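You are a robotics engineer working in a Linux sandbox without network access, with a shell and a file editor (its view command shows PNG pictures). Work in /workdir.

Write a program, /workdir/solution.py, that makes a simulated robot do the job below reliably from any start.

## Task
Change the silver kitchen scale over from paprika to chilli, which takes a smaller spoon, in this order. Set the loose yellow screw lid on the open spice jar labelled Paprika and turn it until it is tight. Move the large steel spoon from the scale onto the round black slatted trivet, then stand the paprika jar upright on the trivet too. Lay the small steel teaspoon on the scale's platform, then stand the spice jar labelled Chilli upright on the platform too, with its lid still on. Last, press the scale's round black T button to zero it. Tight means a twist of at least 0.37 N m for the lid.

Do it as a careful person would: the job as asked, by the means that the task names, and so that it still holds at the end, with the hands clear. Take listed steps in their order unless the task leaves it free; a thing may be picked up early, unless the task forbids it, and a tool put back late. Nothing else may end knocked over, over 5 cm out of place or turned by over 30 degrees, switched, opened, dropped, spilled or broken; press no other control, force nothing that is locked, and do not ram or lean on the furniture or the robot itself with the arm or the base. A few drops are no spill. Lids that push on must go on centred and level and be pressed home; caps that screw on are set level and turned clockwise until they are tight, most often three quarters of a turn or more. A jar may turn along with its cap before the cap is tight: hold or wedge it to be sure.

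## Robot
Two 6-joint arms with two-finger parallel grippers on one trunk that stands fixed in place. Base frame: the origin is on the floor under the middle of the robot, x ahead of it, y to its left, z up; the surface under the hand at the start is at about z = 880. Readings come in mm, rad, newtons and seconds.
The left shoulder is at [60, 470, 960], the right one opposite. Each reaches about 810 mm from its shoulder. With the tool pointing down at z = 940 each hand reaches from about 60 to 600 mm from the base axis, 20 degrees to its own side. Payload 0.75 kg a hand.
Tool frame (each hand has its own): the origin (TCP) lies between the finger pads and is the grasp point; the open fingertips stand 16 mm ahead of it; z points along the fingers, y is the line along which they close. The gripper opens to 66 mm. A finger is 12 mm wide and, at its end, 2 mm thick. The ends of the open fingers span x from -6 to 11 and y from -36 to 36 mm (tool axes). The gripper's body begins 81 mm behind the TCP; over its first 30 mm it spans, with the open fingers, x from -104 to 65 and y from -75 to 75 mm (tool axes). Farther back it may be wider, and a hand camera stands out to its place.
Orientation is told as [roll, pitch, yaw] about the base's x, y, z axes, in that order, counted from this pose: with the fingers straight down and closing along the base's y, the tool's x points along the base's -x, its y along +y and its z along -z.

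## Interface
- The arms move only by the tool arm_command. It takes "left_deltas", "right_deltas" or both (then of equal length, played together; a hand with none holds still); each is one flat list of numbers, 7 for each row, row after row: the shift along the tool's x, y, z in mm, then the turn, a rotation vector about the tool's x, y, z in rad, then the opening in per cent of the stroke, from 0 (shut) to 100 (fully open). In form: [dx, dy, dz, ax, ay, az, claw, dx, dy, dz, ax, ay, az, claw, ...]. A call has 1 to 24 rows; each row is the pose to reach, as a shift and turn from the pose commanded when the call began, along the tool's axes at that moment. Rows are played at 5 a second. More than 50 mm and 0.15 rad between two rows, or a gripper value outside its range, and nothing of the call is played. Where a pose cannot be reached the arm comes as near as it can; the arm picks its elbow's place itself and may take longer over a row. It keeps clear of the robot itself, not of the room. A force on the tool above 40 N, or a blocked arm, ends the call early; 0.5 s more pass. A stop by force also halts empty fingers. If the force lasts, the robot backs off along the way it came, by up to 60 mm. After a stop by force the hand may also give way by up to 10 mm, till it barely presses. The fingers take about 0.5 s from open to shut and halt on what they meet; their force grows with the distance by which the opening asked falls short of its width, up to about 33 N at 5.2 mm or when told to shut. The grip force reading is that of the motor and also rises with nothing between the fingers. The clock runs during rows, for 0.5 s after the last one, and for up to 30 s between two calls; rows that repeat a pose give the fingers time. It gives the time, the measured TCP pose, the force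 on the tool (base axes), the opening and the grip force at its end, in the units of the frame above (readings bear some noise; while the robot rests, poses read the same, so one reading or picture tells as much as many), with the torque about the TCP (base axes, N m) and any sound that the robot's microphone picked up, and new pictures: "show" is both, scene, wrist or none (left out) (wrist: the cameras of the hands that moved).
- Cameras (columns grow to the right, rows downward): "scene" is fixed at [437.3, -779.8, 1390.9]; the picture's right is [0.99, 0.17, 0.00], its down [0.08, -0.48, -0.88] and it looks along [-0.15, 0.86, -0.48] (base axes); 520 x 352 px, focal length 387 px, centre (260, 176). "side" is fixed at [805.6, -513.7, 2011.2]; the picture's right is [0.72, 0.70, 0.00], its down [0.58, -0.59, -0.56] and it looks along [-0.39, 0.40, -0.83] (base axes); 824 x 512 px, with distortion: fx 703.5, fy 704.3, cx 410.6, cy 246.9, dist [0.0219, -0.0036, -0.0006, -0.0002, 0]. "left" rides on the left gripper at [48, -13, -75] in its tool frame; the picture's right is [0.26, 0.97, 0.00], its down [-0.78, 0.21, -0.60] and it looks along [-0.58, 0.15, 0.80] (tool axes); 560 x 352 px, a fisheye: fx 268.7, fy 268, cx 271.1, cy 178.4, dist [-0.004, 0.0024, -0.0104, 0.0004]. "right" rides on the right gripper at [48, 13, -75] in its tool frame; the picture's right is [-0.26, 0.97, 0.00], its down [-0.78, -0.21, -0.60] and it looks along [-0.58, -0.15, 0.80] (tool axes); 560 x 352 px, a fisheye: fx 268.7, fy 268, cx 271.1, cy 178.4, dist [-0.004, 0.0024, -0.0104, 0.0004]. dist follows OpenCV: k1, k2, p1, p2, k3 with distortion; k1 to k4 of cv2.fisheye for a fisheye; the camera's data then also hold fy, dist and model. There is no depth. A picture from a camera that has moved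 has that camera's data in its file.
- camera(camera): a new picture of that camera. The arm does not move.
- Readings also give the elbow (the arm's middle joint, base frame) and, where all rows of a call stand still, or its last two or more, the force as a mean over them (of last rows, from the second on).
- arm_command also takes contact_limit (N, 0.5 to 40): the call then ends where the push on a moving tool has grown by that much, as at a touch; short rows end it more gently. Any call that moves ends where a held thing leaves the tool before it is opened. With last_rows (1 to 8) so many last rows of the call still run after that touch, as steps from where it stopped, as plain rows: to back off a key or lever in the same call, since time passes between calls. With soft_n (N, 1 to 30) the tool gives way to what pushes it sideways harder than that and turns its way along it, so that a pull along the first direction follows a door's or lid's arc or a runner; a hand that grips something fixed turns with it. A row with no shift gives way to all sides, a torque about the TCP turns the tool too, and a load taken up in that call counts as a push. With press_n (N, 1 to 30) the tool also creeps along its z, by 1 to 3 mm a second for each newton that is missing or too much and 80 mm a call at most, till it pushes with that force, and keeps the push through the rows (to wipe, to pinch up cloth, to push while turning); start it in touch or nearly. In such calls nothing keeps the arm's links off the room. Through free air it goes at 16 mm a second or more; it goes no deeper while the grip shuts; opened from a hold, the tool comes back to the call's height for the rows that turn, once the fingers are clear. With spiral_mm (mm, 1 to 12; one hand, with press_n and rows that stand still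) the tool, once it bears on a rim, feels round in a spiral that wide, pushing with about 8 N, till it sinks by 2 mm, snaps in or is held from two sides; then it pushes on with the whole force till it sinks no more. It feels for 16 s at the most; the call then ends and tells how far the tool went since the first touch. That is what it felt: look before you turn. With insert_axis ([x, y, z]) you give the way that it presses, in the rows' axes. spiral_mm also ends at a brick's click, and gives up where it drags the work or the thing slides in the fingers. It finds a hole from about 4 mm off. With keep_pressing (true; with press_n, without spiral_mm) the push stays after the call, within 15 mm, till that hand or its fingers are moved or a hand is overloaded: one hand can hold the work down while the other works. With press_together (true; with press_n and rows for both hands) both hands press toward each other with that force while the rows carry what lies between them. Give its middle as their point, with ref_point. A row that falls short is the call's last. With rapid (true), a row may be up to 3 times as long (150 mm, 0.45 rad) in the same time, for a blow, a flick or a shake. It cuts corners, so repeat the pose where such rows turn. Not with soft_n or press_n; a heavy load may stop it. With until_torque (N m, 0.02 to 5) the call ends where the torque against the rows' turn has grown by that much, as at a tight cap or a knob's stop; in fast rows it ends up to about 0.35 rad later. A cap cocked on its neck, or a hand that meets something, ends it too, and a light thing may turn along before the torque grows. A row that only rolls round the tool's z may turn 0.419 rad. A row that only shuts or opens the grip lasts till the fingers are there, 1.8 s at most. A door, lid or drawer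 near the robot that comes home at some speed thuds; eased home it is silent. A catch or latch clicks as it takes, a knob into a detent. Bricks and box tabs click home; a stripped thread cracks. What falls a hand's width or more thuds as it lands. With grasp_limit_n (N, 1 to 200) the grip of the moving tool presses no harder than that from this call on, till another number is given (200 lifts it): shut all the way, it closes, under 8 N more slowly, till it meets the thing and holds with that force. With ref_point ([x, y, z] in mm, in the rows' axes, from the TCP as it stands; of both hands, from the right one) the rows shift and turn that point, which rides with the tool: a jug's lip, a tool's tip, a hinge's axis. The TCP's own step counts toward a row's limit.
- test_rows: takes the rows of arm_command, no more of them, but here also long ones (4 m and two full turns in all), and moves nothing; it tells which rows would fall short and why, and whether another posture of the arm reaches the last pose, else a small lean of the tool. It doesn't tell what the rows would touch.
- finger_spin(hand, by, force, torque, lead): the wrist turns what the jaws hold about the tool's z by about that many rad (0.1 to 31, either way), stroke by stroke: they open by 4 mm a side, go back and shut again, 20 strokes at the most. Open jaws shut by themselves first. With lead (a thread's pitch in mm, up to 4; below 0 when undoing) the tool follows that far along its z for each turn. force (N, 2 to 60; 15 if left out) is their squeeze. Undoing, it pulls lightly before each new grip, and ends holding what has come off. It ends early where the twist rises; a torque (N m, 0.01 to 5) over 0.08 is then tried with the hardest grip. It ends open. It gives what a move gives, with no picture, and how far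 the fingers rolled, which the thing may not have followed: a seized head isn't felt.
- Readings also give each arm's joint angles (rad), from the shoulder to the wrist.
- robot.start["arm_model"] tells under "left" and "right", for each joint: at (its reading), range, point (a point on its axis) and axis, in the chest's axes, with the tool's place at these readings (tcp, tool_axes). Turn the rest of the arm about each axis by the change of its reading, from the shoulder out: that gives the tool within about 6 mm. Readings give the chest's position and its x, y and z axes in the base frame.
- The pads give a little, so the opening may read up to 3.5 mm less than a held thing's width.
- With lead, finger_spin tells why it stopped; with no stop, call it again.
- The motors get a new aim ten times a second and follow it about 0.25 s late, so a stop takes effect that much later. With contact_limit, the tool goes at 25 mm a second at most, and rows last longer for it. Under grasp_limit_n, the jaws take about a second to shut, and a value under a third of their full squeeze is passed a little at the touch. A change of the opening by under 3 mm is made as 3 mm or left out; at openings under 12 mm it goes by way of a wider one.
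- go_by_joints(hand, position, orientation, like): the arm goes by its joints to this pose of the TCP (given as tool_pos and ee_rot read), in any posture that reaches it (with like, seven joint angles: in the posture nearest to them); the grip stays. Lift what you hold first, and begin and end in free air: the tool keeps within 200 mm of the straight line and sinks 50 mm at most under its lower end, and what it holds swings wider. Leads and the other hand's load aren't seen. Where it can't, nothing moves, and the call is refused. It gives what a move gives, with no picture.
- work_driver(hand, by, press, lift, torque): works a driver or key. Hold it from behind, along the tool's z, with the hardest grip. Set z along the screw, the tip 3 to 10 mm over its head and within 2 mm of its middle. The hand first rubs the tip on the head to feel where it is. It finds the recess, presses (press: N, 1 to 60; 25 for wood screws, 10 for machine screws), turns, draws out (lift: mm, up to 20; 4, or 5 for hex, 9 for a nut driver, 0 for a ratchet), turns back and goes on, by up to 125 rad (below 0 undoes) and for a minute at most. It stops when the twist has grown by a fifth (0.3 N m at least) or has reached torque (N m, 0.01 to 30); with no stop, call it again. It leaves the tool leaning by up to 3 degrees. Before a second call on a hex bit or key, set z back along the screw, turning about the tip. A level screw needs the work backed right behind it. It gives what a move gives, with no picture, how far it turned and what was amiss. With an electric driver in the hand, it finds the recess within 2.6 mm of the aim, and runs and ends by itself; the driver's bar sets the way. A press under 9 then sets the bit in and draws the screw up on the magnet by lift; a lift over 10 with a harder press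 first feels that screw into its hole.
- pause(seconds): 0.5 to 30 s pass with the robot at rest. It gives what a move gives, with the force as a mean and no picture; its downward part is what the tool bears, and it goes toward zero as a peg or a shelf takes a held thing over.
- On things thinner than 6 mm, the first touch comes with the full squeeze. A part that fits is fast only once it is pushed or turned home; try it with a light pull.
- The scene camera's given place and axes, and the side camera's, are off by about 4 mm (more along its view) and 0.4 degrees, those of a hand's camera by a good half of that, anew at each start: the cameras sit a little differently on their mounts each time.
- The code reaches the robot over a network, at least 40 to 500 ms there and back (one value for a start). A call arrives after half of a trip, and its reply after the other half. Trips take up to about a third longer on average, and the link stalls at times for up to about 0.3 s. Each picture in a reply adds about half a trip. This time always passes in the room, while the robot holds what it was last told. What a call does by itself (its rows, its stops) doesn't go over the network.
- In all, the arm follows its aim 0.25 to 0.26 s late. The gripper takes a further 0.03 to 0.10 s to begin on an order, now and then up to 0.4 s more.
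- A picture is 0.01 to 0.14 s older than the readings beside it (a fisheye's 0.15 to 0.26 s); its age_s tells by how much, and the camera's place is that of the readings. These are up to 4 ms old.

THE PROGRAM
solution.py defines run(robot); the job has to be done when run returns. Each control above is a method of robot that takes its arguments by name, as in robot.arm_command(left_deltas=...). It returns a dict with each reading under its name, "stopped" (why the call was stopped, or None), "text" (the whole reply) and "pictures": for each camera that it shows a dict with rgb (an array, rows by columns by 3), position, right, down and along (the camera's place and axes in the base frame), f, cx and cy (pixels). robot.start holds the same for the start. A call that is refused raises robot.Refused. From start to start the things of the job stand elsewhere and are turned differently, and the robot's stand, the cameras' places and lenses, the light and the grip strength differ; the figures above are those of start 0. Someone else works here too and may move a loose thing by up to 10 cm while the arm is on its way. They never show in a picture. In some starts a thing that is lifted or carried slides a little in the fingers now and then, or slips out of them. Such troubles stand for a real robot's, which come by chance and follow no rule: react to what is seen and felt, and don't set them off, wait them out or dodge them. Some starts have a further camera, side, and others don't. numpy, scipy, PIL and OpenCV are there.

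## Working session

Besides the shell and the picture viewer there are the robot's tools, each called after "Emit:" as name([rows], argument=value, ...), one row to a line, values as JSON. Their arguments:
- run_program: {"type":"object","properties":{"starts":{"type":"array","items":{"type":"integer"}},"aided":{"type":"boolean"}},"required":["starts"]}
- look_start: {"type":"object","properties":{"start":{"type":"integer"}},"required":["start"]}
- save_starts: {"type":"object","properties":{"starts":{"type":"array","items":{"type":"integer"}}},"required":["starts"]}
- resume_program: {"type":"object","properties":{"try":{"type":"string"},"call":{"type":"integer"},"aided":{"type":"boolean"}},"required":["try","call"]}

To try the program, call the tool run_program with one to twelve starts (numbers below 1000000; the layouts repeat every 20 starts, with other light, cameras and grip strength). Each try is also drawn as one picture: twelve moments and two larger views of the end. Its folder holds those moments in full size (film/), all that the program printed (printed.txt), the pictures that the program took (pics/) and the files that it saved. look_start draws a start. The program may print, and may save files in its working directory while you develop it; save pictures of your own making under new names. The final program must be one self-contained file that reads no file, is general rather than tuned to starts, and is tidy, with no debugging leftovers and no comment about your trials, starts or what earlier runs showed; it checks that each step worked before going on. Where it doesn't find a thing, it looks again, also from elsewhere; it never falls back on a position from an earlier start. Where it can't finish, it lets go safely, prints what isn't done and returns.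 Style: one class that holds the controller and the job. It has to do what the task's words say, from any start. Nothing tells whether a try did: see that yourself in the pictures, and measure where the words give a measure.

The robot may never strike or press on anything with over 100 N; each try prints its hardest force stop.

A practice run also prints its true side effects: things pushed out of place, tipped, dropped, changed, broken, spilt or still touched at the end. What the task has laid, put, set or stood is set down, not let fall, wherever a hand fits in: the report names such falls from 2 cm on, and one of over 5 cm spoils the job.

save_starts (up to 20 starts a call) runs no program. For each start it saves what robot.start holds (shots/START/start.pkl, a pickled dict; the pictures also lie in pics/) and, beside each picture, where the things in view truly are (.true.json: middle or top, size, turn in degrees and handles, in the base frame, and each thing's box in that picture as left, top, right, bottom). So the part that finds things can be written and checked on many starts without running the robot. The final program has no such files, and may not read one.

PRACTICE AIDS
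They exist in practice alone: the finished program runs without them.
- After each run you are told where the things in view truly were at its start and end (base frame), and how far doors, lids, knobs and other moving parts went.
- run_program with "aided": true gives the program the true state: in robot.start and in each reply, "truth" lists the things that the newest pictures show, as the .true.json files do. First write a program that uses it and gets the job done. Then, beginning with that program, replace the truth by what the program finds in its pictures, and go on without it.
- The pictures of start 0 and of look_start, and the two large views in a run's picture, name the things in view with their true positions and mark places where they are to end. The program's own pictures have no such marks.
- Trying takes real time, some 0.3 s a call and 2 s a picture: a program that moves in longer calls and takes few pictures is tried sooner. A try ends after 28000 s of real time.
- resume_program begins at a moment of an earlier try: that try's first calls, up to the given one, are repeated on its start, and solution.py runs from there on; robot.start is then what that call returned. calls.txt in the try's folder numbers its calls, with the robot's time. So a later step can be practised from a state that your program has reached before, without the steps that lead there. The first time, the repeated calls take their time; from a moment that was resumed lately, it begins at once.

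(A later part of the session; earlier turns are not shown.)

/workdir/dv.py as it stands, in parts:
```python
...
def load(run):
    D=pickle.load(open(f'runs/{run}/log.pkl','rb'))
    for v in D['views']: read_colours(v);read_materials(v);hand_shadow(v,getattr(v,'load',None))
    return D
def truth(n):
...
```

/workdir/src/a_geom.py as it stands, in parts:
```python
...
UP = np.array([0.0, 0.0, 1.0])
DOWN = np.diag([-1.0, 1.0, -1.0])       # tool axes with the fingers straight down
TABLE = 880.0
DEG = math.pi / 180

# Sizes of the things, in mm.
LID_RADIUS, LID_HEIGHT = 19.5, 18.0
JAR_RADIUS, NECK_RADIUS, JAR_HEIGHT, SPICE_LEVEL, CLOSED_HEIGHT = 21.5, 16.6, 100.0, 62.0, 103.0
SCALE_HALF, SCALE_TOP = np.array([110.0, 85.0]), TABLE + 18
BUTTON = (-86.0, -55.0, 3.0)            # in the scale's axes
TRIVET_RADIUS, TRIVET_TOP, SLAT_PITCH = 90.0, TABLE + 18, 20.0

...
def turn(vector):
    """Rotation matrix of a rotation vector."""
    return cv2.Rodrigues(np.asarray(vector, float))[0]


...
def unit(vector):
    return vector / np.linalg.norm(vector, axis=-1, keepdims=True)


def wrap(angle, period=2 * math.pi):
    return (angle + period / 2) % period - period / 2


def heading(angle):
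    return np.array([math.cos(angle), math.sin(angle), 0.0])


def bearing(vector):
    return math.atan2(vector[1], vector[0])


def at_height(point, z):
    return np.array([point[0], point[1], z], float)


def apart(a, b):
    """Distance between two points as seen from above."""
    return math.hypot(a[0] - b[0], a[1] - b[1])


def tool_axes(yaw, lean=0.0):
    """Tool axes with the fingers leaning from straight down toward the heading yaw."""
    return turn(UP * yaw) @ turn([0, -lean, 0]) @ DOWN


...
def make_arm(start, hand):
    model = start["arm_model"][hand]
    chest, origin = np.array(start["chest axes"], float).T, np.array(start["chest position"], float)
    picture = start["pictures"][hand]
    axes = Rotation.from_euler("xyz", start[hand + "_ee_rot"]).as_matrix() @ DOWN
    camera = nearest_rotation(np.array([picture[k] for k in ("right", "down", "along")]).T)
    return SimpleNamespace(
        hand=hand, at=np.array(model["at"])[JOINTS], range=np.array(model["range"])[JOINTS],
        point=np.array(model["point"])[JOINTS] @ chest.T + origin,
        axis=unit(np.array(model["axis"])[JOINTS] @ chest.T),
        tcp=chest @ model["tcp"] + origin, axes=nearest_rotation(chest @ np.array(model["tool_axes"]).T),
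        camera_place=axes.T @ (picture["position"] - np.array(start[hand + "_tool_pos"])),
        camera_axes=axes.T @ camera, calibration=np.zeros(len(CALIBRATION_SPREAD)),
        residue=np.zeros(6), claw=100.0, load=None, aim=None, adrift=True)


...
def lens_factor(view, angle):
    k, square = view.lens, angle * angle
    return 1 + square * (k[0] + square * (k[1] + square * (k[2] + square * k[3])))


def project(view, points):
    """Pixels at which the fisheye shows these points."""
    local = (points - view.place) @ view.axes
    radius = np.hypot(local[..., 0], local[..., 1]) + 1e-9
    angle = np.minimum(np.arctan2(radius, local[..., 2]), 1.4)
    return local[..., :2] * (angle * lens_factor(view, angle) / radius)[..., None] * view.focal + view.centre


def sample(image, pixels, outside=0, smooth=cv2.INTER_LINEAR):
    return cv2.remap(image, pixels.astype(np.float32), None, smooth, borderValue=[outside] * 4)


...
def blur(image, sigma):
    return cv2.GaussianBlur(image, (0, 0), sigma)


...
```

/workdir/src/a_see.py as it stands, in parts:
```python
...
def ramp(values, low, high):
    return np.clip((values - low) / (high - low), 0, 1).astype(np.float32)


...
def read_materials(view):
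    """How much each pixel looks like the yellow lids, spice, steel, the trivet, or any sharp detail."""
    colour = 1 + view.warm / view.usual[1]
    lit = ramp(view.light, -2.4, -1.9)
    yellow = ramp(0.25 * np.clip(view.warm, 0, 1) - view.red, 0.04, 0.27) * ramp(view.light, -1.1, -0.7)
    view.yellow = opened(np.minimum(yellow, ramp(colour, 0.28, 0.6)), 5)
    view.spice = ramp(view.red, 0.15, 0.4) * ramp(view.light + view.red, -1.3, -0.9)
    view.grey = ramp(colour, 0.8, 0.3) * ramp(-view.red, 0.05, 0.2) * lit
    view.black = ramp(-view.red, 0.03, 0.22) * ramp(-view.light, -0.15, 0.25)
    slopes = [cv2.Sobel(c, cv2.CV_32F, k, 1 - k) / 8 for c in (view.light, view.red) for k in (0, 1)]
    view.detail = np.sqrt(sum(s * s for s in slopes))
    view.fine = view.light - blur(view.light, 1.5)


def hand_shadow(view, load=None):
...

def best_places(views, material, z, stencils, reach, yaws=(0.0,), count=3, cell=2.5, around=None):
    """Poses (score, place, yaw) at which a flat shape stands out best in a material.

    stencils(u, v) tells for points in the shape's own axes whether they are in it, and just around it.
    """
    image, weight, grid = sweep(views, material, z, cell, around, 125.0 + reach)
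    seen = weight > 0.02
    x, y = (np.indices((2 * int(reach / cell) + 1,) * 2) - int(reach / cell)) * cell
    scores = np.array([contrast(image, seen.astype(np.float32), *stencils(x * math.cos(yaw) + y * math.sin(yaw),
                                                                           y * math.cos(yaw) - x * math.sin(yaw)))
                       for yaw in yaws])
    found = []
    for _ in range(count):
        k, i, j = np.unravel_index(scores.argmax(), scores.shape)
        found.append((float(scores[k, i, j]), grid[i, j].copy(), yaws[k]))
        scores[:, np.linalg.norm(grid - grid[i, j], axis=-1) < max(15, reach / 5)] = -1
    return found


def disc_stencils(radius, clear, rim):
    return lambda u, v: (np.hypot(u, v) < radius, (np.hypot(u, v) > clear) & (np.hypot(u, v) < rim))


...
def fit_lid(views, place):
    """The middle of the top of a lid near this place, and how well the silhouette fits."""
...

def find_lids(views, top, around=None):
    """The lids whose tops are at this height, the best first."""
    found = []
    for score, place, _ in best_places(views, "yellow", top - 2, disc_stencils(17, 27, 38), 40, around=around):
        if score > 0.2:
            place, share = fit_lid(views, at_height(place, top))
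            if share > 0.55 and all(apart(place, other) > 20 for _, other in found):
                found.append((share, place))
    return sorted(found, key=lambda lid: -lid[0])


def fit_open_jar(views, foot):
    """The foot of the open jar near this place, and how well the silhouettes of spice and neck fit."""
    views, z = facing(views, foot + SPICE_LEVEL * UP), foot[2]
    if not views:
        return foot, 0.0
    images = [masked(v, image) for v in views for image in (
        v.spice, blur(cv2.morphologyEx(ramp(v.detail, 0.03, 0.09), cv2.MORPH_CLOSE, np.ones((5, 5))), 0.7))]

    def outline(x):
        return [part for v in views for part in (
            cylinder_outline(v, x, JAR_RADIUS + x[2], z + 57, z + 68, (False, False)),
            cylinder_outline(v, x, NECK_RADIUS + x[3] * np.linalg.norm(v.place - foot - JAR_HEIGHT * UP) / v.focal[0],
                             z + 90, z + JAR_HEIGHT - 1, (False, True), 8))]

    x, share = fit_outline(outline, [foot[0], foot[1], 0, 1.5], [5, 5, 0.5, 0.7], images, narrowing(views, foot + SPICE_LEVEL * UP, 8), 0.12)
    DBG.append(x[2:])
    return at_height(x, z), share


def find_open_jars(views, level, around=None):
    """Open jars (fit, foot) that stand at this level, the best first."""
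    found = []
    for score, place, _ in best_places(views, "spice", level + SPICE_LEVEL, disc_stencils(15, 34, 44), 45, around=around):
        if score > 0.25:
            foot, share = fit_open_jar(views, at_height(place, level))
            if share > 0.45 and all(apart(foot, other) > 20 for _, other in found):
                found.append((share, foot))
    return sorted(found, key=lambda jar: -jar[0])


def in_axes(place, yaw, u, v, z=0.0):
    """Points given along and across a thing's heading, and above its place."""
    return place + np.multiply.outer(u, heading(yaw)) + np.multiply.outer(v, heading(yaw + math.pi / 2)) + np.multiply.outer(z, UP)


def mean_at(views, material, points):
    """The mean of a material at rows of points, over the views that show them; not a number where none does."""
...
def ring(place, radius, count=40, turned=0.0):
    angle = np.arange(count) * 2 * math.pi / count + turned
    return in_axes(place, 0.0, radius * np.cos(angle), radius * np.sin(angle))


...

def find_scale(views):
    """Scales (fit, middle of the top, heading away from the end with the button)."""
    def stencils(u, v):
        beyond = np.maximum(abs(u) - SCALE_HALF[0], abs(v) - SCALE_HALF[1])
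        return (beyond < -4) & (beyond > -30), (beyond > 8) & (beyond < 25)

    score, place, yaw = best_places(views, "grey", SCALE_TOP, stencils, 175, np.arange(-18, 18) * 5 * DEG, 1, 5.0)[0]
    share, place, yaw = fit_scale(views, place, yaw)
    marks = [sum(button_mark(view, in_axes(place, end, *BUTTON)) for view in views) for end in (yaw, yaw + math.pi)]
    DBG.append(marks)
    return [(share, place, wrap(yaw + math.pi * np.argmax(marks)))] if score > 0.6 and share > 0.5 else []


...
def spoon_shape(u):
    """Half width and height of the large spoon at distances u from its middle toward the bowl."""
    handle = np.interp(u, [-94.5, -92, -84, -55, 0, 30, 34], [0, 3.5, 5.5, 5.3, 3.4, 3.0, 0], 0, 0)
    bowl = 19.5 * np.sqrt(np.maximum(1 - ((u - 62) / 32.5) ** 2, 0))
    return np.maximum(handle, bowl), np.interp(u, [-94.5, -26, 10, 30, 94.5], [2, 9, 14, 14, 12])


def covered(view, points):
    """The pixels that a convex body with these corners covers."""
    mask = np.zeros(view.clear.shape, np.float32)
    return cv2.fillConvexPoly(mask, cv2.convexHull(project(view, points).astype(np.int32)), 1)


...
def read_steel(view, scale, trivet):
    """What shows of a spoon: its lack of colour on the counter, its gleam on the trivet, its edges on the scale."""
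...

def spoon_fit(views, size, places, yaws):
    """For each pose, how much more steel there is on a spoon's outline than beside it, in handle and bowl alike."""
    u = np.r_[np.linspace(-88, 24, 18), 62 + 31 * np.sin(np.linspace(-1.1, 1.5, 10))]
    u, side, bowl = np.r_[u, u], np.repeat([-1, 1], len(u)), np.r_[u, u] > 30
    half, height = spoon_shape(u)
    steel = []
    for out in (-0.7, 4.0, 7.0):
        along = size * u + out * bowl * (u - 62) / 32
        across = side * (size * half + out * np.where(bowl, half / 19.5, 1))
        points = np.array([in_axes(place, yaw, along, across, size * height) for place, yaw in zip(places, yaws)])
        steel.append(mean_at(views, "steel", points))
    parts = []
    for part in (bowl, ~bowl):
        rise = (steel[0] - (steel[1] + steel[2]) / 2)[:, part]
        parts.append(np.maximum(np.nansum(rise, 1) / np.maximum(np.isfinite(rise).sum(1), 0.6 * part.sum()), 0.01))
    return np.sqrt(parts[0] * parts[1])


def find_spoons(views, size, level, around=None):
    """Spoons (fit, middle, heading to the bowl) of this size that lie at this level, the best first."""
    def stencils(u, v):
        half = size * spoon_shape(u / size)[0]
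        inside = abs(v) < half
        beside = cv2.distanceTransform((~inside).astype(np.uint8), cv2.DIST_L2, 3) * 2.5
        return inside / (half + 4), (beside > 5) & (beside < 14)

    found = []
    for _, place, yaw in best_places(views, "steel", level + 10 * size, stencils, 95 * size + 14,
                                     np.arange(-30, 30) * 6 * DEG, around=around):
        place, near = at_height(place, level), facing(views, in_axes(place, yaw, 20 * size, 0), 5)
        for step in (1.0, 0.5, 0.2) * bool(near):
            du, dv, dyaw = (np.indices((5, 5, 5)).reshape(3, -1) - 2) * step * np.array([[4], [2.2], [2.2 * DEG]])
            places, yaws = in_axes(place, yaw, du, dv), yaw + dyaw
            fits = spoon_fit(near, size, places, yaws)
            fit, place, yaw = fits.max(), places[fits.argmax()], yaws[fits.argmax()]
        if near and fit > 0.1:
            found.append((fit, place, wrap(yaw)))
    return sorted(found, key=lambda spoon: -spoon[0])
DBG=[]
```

View /workdir/runs/006_start113/film.png

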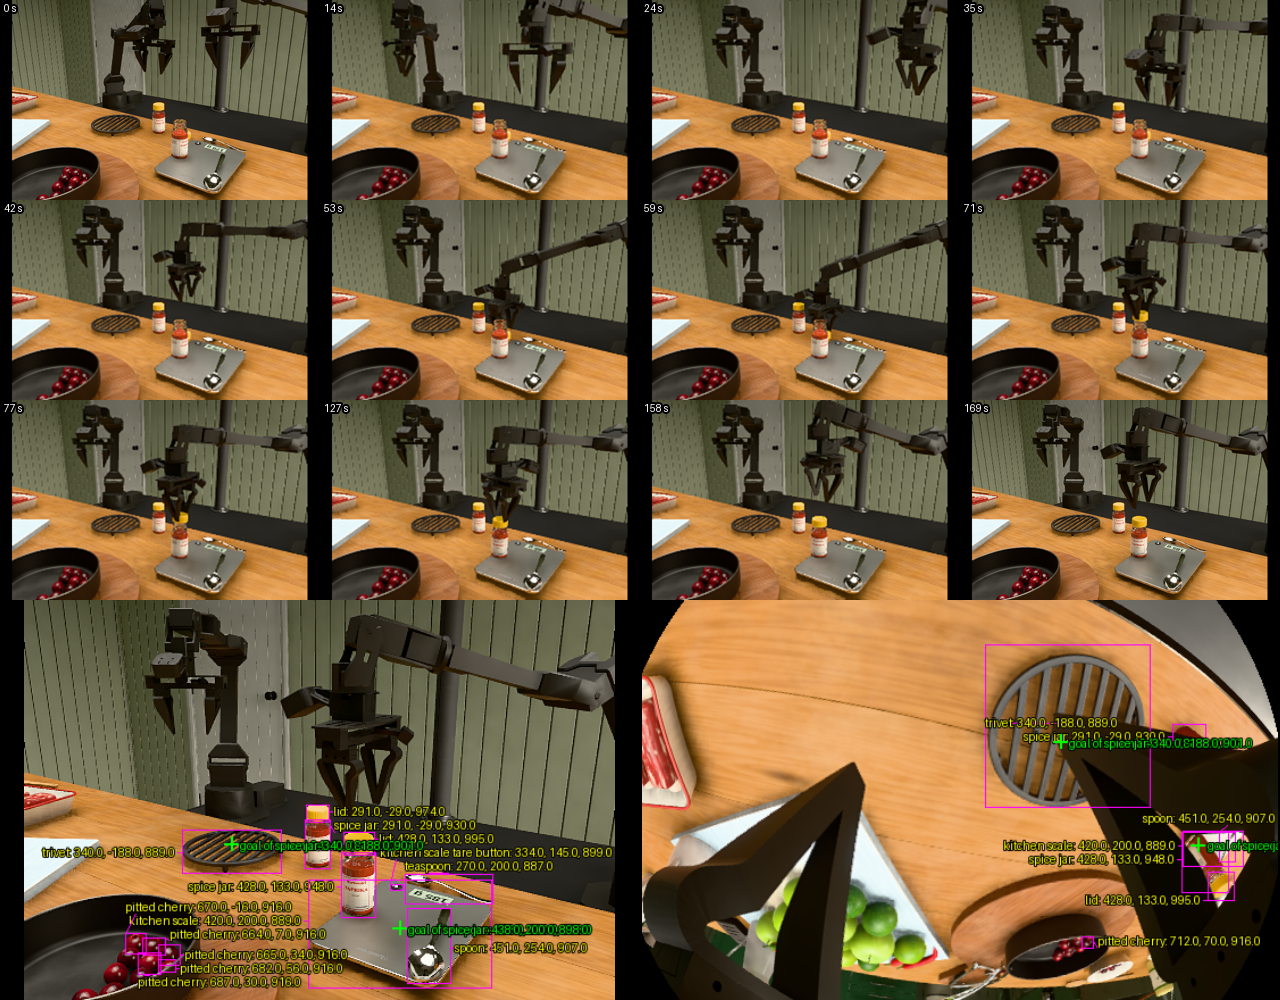

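View /workdir/tmp/a.png

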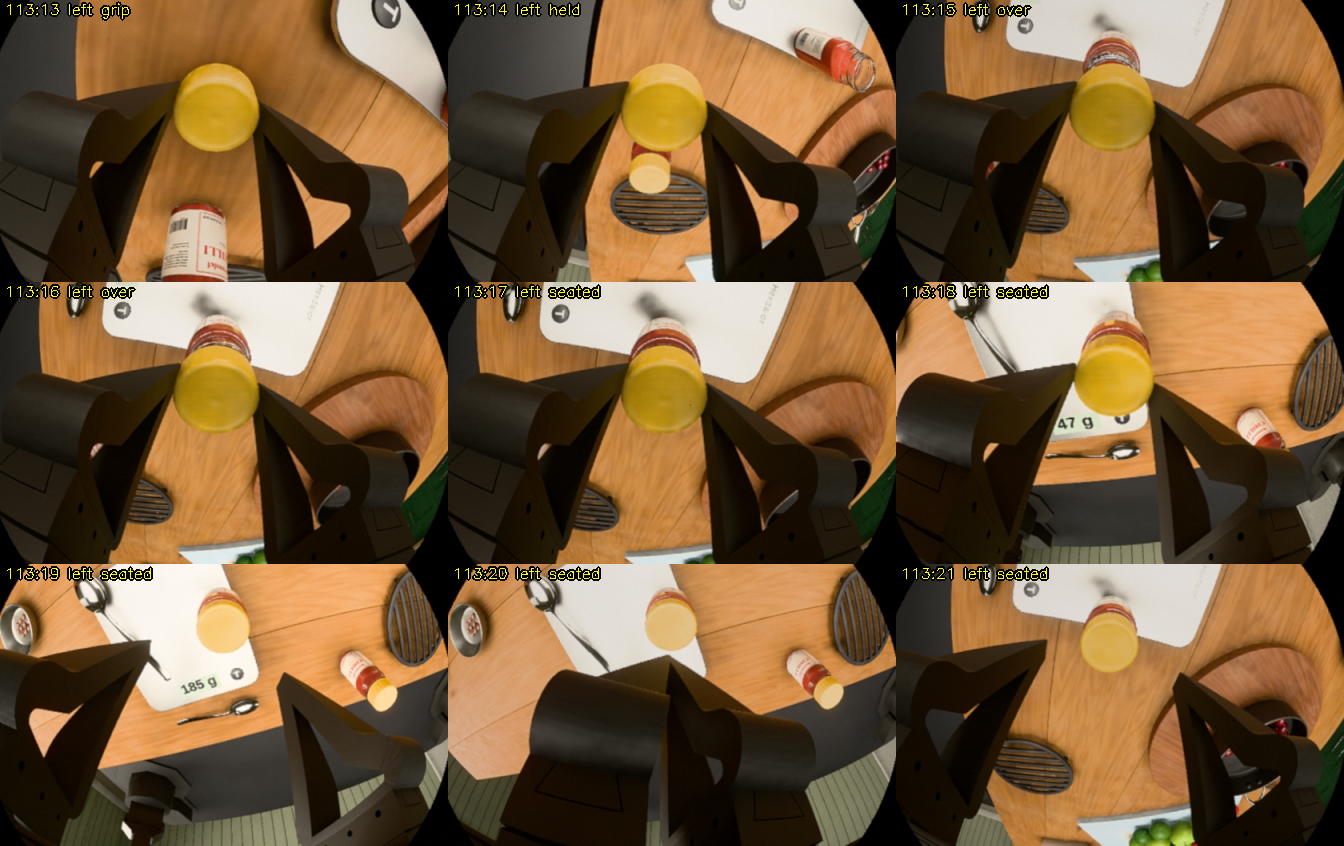

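```bash
cd /workdir; python3 -c "
import cv2,numpy as np,pickle
a=cv2.imread('start0/pics/000_side.png');b=cv2.imread('shots/3/pics/000_scene.png')
import glob
print(glob.glob('runs/006_start113/film/*'))
f=sorted(glob.glob('runs/006_start113/film/*'))
c=cv2.imread(f[5]);print(c.shape)
a=cv2.imread('shots/0/pics/000_side.png')
H=max(a.shape[0],c.shape[0]);M=np.zeros((H,a.shape[1]+c.shape[1],3),np.uint8);M[:a.shape[0],:a.shape[1]]=a;M[:c.shape[0],a.shape[1]:]=c
M=(255*(M/255.)**0.6).astype(np.uint8)
cv2.imwrite('tmp/a.png',M)
from dv import *
s=pickle.load(open('shots/0/start.pkl','rb'))
A=make_arm(s,'right');print(A.point,A.tcp,np.degrees(A.range));print(np.linalg.norm(np.diff(A.point,axis=0),axis=1),np.linalg.norm(A.tcp-A.point[4]))
for n in range(20):
    T=truth(n);print(n,*['%s %s %d'%(k[:5],T[k][0][:2].round().astype(int),np.degrees(T[k][1])) for k in ('kitchen scale','paprika','spoon','chilli','teaspoon','trivet')])
"
```

```text
['runs/006_start113/film/05_53s.png', 'runs/006_start113/film/01_14s.png', 'runs/006_start113/film/11_169s.png', 'runs/006_start113/film/08_77s.png', 'runs/006_start113/film/10_158s.png', 'runs/006_start113/film/04_42s.png', 'runs/006_start113/film/06_59s.png', 'runs/006_start113/film/09_127s.png', 'runs/006_start113/film/03_35s.png', 'runs/006_start113/film/00_0s.png', 'runs/006_start113/film/02_24s.png', 'runs/006_start113/film/07_71s.png']
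(400, 640, 3)
[[  59.91 -470.11  911.9 ]
 [  59.91 -470.11  960.  ]
 [ 145.74 -315.13 1209.3 ]
 [ 237.67 -149.25 1272.6 ]
 [ 283.69  -66.26 1304.3 ]
 [ 282.69  -67.16 1199.5 ]] [ 281.89  -68.06 1104.5 ] [[-175.  175.]
 [-104.   70.]
 [   2.  178.]
 [-175.  175.]
 [-105.  126.]
 [-175.  175.]]
[ 48.1  305.84 199.94 100.05 104.81] 199.81621555884593
0 kitch [420 150] -90 papri [363 129] 0 spoon [412 219] -2 chill [ 390 -106] -40 teasp [252 233] 103 trive [ 307 -252] -4
1 kitch [420 200] -90 papri [365 162] -5 spoon [430 250] 0 chill [376  27] -174 teasp [232 216] 63 trive [ 324 -179] 59
2 kitch [420 200] -90 papri [390 174] -134 spoon [489 210] 107 chill [ 304 -130] -100 teasp [233 329] -82 trive [ 335 -283] -103
3 kitch [420 200] -90 papri [430 143] -59 spoon [408 248] 9 chill [258 -35] -79 teasp [241 238] 130 trive [ 303 -264] 106
4 kitch [420 200] -90 papri [409 171] 63 spoon [430 250] 0 chill [389  72] -164 teasp [244 213] -94 trive [ 348 -258] -98
5 kitch [420 200] -90 papri [362 177] -35 spoon [487 194] 93 chill [295 -13] 112 teasp [253 174] -111 trive [ 283 -200] -20
6 kitch [420 250] -90 papri [417 188] -62 spoon [422 282] -167 chill [428  14] 17 teasp [267 312] 99 trive [ 280 -186] -89
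7 kitch [420 250] -90 papri [379 209] 153 spoon [408 277] -1 chill [407  67] 10 teasp [230 260] -87 trive [ 326 -109] -5
8 kitch [420 250] -90 papri [365 201] 76 spoon [421 290] -161 chill [302 -30] 71 teasp [254 346] 70 trive [ 291 -241] 74
9 kitch [420 200] -90 papri [402 164] -13 spoon [430 250] 0 chill [225 -19] -154 teasp [260 240] -70 trive [ 269 -179] 92
10 kitch [470 200] -90 papri [473 197] 86 spoon [471 266] 175 chill [350 -59] 111 teasp [291 238] -76 trive [ 386 -241] -71
11 kitch [470 150] -90 papri [414 113] 44 spoon [520 151] 114 chill [436 -46] 86 teasp [303 199] -114 trive [ 375 -212] -109
12 kitch [420 200] -90 papri [422 176] -49 spoon [430 250] 0 chill [271 -54] 18 teasp [240 188] -111 trive [ 400 -220] -90
13 kitch [420 200] -90 papri [431 137] 170 spoon [451 254] 13 chill [291 -29] 134 teasp [270 200] -90 trive [ 340 -188] 13
14 kitch [420 250] -90 papri [435 191] 156 spoon [430 300] 0 chill [373 -33] 178 teasp [249 254] 109 trive [ 350 -210] 172
15 kitch [420 200] -90 papri [374 159] 121 spoon [427 233] 8 chill [424   8] -13 teasp [225 171] 86 trive [ 293 -157] -172
16 kitch [420 150] -90 papri [444 124] 144 spoon [430 200] 0 chill [ 239 -110] 53 teasp [229 181] 85 trive [ 355 -281] 2
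17 kitch [420 200] -90 papri [377 133] -8 spoon [430 250] 0 chill [336 -52] 77 teasp [270 200] -90 trive [ 293 -240] 76
18 kitch [420 250] -90 papri [385 209] -153 spoon [430 300] 0 chill [355  50] -64 teasp [237 364] 104 trive [ 331 -267] 8
19 kitch [420 200] -90 papri [433 149] 143 spoon [447 262] -2 chill [396  59] -52 teasp [231 204] 76 trive [ 317 -179] 52
```

View /workdir/tmp/a.png

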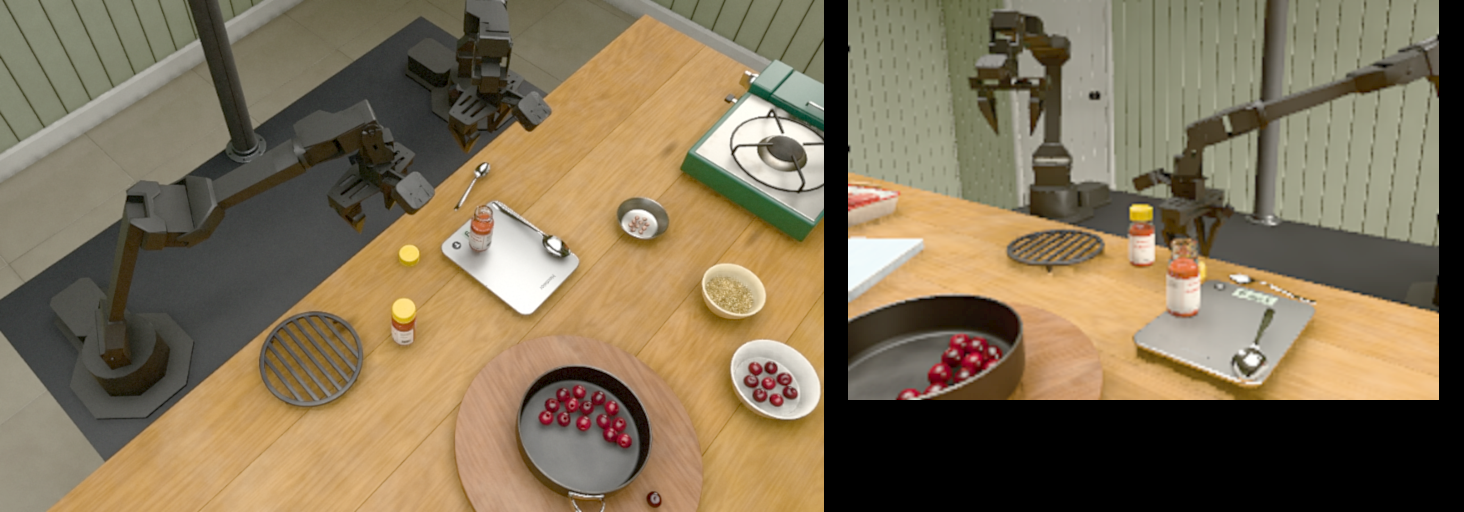

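```bash
cd /workdir; mkdir -p old; cp -r src old/src_ctx2; python3 - <<'E'
import re
p='src/a_geom.py';s=open(p).read()
s=s.replace('''BUTTON = (-86.0, -55.0, 3.0)            # in the scale's axes
''','''BUTTON = (-86.0, -55.0, 3.0)            # in the scale's axes, as is the platform
PLATFORM, PLATFORM_HALF = (18.0, 0.0), np.array([70.0, 73.0])
''')
s=s.replace('''def tool_axes(yaw, lean=0.0):
    """Tool axes with the fingers leaning from straight down toward the heading yaw."""
    return turn(UP * yaw) @ turn([0, -lean, 0]) @ DOWN
''','''def tool_axes(stance):
    """Tool axes for stances (x, y, z, yaw, lean): the fingers lean from straight down toward the heading yaw."""
    ahead, aside, lean = heading(stance[..., 3]), heading(stance[..., 3] + math.pi / 2), stance[..., 4:]
    return np.stack([-ahead * np.cos(lean) - UP * np.sin(lean), aside, ahead * np.sin(lean) - UP * np.cos(lean)], -1)


def shifted(stance, shift):
    return stance + np.r_[shift, 0, 0]


def between(stances, stride):
    """Stances along straight legs through the given ones, at most `stride` mm and 0.1 rad apart."""
    legs = []
    for a, b in zip(stances, stances[1:]):
        count = math.ceil(max(np.linalg.norm(b[:3] - a[:3]) / stride, np.linalg.norm(b[3:] - a[3:]) / 0.1, 1))
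        legs.append(np.linspace(a, b, count + 1)[1:])
    return np.vstack(legs)
''')
s=s.replace('''    return np.array([math.cos(angle), math.sin(angle), 0.0])
''','''    return np.stack([np.cos(angle), np.sin(angle), np.zeros_like(angle, float)], -1)
''')
s=s.replace('''    return math.atan2(vector[1], vector[0])
''','''    return np.arctan2(vector[..., 1], vector[..., 0])
''')
s=s.replace("claw=100.0, load=None, aim=None, adrift=True)","claw=100.0, held=None, load=None, aim=None, ways=np.zeros(6), adrift=True)")
s=s.replace('''def sample(image, pixels,''','''def on_plane(view, z):
    """For each pixel, where it looks at the plane at height z."""
    flat = (np.indices(view.rgb.shape[:2])[::-1].transpose(1, 2, 0) - view.centre) / view.focal
    angle = radius = np.linalg.norm(flat, axis=-1, keepdims=True) + 1e-9
    for _ in range(2):
        angle = radius / lens_factor(view, angle)
    ways = np.concatenate([flat * np.sin(angle) / radius, np.cos(angle)], -1) @ view.axes.T
    return view.place + ways * (z - view.place[2]) / np.minimum(ways[..., 2:], -0.01)


def sample(image, pixels,''')
open(p,'w').write(s)

p='src/a_see.py';s=open(p).read()
s=re.sub(r' *DBG.append.*\n','',s).replace('DBG=[]\n','')
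s=s.replace('''def best_places(views, material, z, stencils, reach, yaws=(0.0,), count=3, cell=2.5, around=None):''','''def best_places(views, material, z, stencils, reach, yaws=(0.0,), count=3, cell=2.5, around=None, allowed=None):''')
s=s.replace('''                       for yaw in yaws])
    found = []
''','''                       for yaw in yaws])
    if allowed is not None:
        scores[:, ~allowed(grid)] = -1
    found = []
''')
s=s.replace('''    view.fine = view.light - blur(view.light, 1.5)
''','''    view.fine = view.light - blur(view.light, 1.5)
    view.counter = view.wood.astype(np.float32)
''')
a=s.index('def find_lids');b=s.index('def fit_open_jar')
s=s[:a]+'''def find_lids(views, level, height, around, allowed):
    """Things (fit, foot, 0) of this height that stand at this level and end in a yellow lid."""
    found, top = [], level + height
    for score, place, _ in best_places(views, "yellow", top - 2, disc_stencils(17, 27, 38), 40, around=around, allowed=allowed):
        if score > 0.2:
            place, share = fit_lid(views, at_height(place, top))
            found.append((share, at_height(place, level), 0.0))
    return [lid for lid in found if lid[0] > 0.55]


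'''+s[b:]
a=s.index('def find_open_jars');b=s.index('def in_axes')
s=s[:a]+'''def find_open_jars(views, level, around, allowed):
    """Open jars (fit, foot, 0) that stand at this level."""
    found = []
    for score, place, _ in best_places(views, "spice", level + SPICE_LEVEL, disc_stencils(15, 34, 44), 45, around=around, allowed=allowed):
        if score > 0.25:
            foot, share = fit_open_jar(views, at_height(place, level))
            if not np.nanmean(np.r_[0, mean_at(views, "yellow", ring(foot + JAR_HEIGHT * UP, 10, 12)[None])[0]]) > 0.5:
                found.append((share, foot, 0.0))
    return [jar for jar in found if jar[0] > 0.45]


'''+s[b:]
s=s.replace('''def find_scale(views):''','''def find_counter_edge(views):
    """A point on the counter's front edge, and the heading from there into the counter."""
    edges = [(x, yaw) for x in np.arange(150.0, 340.0, 2.0) for yaw in np.arange(-8, 9) * DEG]
    along = np.linspace(-250, 300, 40)
    inside, outside = (mean_at(views, "counter", np.array([in_axes(np.array([x, 0, TABLE]), yaw, u, along) for x, yaw in edges]))
                       for u in (3.0, -3.0))
    x, yaw = edges[np.nan_to_num(inside - outside).sum(1).argmax()]
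    return np.array([x, 0, TABLE]), yaw


def find_scale(views):''')
a=s.index('def covered');b=s.index('def spoon_fit')
s=s[:a]+'''def read_steel(view, counter, scale, trivet, others):
    """A copy of a view with what shows of a spoon: its lack of colour on the counter, its gleam on the
    trivet, its edges on the scale. The other things, and what lies beyond the counter, count as hidden."""
    view, high, low = SimpleNamespace(**vars(view)), on_plane(view, SCALE_TOP), on_plane(view, TABLE)
    off_scale, off_foot = beside(high, scale), beside(low, scale)
    on_trivet = np.minimum(beside(high, trivet), beside(low, trivet)) < 3
    edges = blur(cv2.dilate(ramp(abs(view.fine), 0.015, 0.06), np.ones((3, 3))), 0.7)
    plain = ramp(-view.red, 0.04, 0.25) * np.where(on_trivet, ramp(view.light, 0.1, 0.4), 1)
    view.steel = np.where(off_scale < -6, edges, plain).astype(np.float32)
    view.clear = view.clear * ((off_scale < -6) | (np.minimum(off_scale, off_foot) > 4)) * (beside(low, counter) < -3)
    for thing in others:
        pixels = project(view, in_axes(thing.place, thing.yaw, *thing.skin.T))
        cv2.fillConvexPoly(view.clear, cv2.convexHull(pixels.astype(np.int32)), 0)
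    return view


'''+s[b:]
s=s.replace('''    parts = []
    for part in (bowl, ~bowl):
        rise = (steel[0] - (steel[1] + steel[2]) / 2)[:, part]
''','''    parts = []
    for part in (bowl, ~bowl):
        rise = (steel[0] - (steel[1] + steel[2]) / 2)[:, part]
''')
s=s.replace('''def find_spoons(views, size, level, around=None):
    """Spoons (fit, middle, heading to the bowl) of this size that lie at this level, the best first."""''','''def find_spoons(views, level, size, around, allowed):
    """Spoons (fit, middle, heading to the bowl) of this size that lie at this level."""''')
s=s.replace('''        beside = cv2.distanceTransform((~inside).astype(np.uint8), cv2.DIST_L2, 3) * 2.5
        return inside / (half + 4), (beside > 5) & (beside < 14)''','''        off = cv2.distanceTransform((~inside).astype(np.uint8), cv2.DIST_L2, 3) * 2.5
        return inside / (half + 4), (off > 5) & (off < 14)''')
s=s.replace("np.arange(-30, 30) * 6 * DEG, around=around):","np.arange(-30, 30) * 6 * DEG, around=around, allowed=allowed):")
s=s.replace('''        if near and fit > 0.1:
            found.append((fit, place, wrap(yaw)))
    return sorted(found, key=lambda spoon: -spoon[0])''','''        if near and fit > 0.25:
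            found.append((fit, place, wrap(yaw)))
    return found''')
open(p,'w').write(s)
E
cat > src/a_things.py <<'E'


# ------------------------------------------------- things and the room between

def make_thing(name, kind, size=1.0):
    """A thing of the job. Its place is the middle of its foot; of the counter, scale and trivet, of the top.

    In its own axes, `blocks` are upright blocks (offset, half length, half width, rounding, top) that
    enclose it, `skin` are points on it, `hold` is where it is gripped and `pad` the tool's point for that.
    """
    thing = SimpleNamespace(name=name, kind=kind, size=size, place=None, yaw=0.0, claw=100.0)
    if kind == "counter":
        thing.blocks = [(1000, 1000, 2000, 0, 0)]
    elif kind == "scale":
        thing.blocks = [(0, *(SCALE_HALF - 15), 15, 0)]
    elif kind == "trivet":
        thing.blocks = [(0, 0, 0, TRIVET_RADIUS, 0)]
    elif kind == "spoon":
        u = np.r_[np.linspace(-94, 30, 9), 42, 62, 82, 93]
        half, height = spoon_shape(u)
        thing.skin = size * np.vstack([np.c_[u, side * half, z] for side in (1, -1) for z in (0 * u, height + 3)])
        thing.blocks = [size * np.array(block) for block in ((-28, 61, 0, 6, 17), (62, 13, 0, 20, 18))]
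        thing.hold, thing.pad, thing.width, thing.claw = (5 * size, 0, 2.0), (3, 0, 16), (1.0, 14.0), 50.0
    else:
        radius = LID_RADIUS if kind == "lid" else JAR_RADIUS
        thing.skin = np.vstack([ring(UP * z, radius, 12) for z in np.linspace(0, size, 2 if kind == "lid" else 5)])
        thing.blocks = [(0, 0, 0, radius, size)]
        thing.hold, thing.pad = ((0, 0, 12), (2, 0, 9)) if kind == "lid" else ((0, 0, 62), (2, 0, 6))
        thing.width = (2 * radius - 5, 2 * radius + 3)
    return thing


def block_distances(points, thing):
    """For each of a thing's blocks, how far points are beside it and how far above it."""
    offsets = points - thing.place
    u, v = offsets @ heading(thing.yaw), offsets @ heading(thing.yaw + math.pi / 2)
    for middle, length, width, rounding, top in thing.blocks:
        du, dv = abs(u - middle) - length, abs(v) - width
        aside = np.hypot(np.maximum(du, 0), np.maximum(dv, 0)) + np.minimum(np.maximum(du, dv), 0) - rounding
        yield aside, offsets[..., 2] - top


def beside(points, thing):
    """How far points are outside a thing's outline, as seen from above."""
    return np.min([aside for aside, _ in block_distances(points, thing)], axis=0)


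def room(points, things, level):
    """For each set of points, their least distance from the things that rise above a level."""
    least = np.full(points.shape[:-2], 100.0)
    for thing in things:
        if thing.place[2] + max(block[4] for block in thing.blocks) > level + 1:
            for aside, above in block_distances(points, thing):
                least = np.minimum(least, np.maximum(aside, above).min(-1))
    return least


def lift_needed(points, things):
    """For each set of points, how far it has to rise to pass safely over the things."""
    return np.max([np.where(aside < 14, 14 - above, -100).max(-1)
                   for thing in things for aside, above in block_distances(points, thing)], axis=0)


def hand_points(gap):
    """Points on the fingers, the gripper's body, its cameras and the wrist, in tool axes."""
    z = np.array([16, 6, -4, -20, -38, -56, -70.0])
    front, back, thick = (np.interp(-z, [-16, 4, 56, 81], ends) for ends in ([-3, -9, -26, -36], [9, 13, 25, 25], [2, 9, 30, 42]))
    parts = [np.c_[x, side * (gap / 2 + y), z] for x in (front, back) for y in (0 * z, thick) for side in (1, -1)]
    for xs, ys, z in (((-36, -3, 30), np.linspace(-75, 75, 7), -81), ((-104, -82, -60), (-24, 0, 24), -81),
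                      ((48, 65), (-30, 0, 30), -68), ((-50, 0, 50), (-45, 0, 45), -150), ((-45, 45), (-45, 45), -230)):
        parts.append([(x, y, z) for x in xs for y in ys])
    return np.vstack(parts)


def carried(stances, points):
    """Where points given in tool axes are at each stance."""
    return stances[..., None, :3] + points @ np.swapaxes(tool_axes(stances), -1, -2)


def gripping(thing, place, thing_yaw, yaw, lean):
    """The stances that grip a thing at a place, for arrays of its headings and the hand's yaws and leans."""
    thing_yaw, yaw, lean = np.broadcast_arrays(thing_yaw, yaw, lean)
    stance = np.stack([0 * yaw, 0 * yaw, 6 * abs(np.sin(lean)) * (thing.kind == "spoon"), yaw, lean], -1)
    stance[..., :3] += in_axes(place, thing_yaw, *thing.hold) - tool_axes(stance) @ thing.pad
    return stance


def wrist_offset(arm, stances):
    return stances[..., :3] - 200 * tool_axes(stances)[..., 2] - arm.point[1]


def wrist_turn(arm, stances):
    """How far the hand is turned from the arm's own heading."""
    return wrap(stances[..., 3] - bearing(wrist_offset(arm, stances)))


def unwound(arm, stance):
    """The stance with its yaw counted the way that the wrist turns to it."""
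    return np.r_[stance[:3], bearing(wrist_offset(arm, stance)) + wrist_turn(arm, stance), stance[4]]


def within_reach(arm, stances):
    span, turned = np.linalg.norm(wrist_offset(arm, stances), axis=-1), wrist_turn(arm, stances)
    return (span > 190) & (span < REACH) & (abs(turned) < 155 * DEG) & (stances[..., 4] * np.cos(turned) > -16 * DEG)


def raised(arm, stances, z):
    """The stances taken to a height, and drawn toward the shoulder where that would be out of reach."""
    stances = stances.copy()
    stances[..., 2] = z
    offset = wrist_offset(arm, stances)
    most = np.sqrt((REACH - 3) ** 2 - offset[..., 2:] ** 2)
    stances[..., :2] -= unit(offset[..., :2]) * np.maximum(np.linalg.norm(offset[..., :2], axis=-1, keepdims=True) - most, 0)
    return stances
E
python3 - <<'E'
p='/workdir/src/a_see.py';s=open(p).read()
s=s.replace('''    return place + np.multiply.outer(u, heading(yaw)) + np.multiply.outer(v, heading(yaw + math.pi / 2)) + np.multiply.outer(z, UP)''','''    u, v, z = (np.asarray(part, float)[..., None] for part in (u, v, z))
    return place + u * heading(yaw) + v * heading(yaw + math.pi / 2) + z * UP''')
open(p,'w').write(s)
p='/workdir/src/a_geom.py';s=open(p).read()
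s=s.replace('''DEG = math.pi / 180
''','''DEG = math.pi / 180
REACH = 592.0                           # from the shoulder to the wrist, short of a straight elbow
TRAVEL = TABLE + 155                    # at this height an empty hand passes over everything
''')
open(p,'w').write(s)
E
```

```text
(no output)
```

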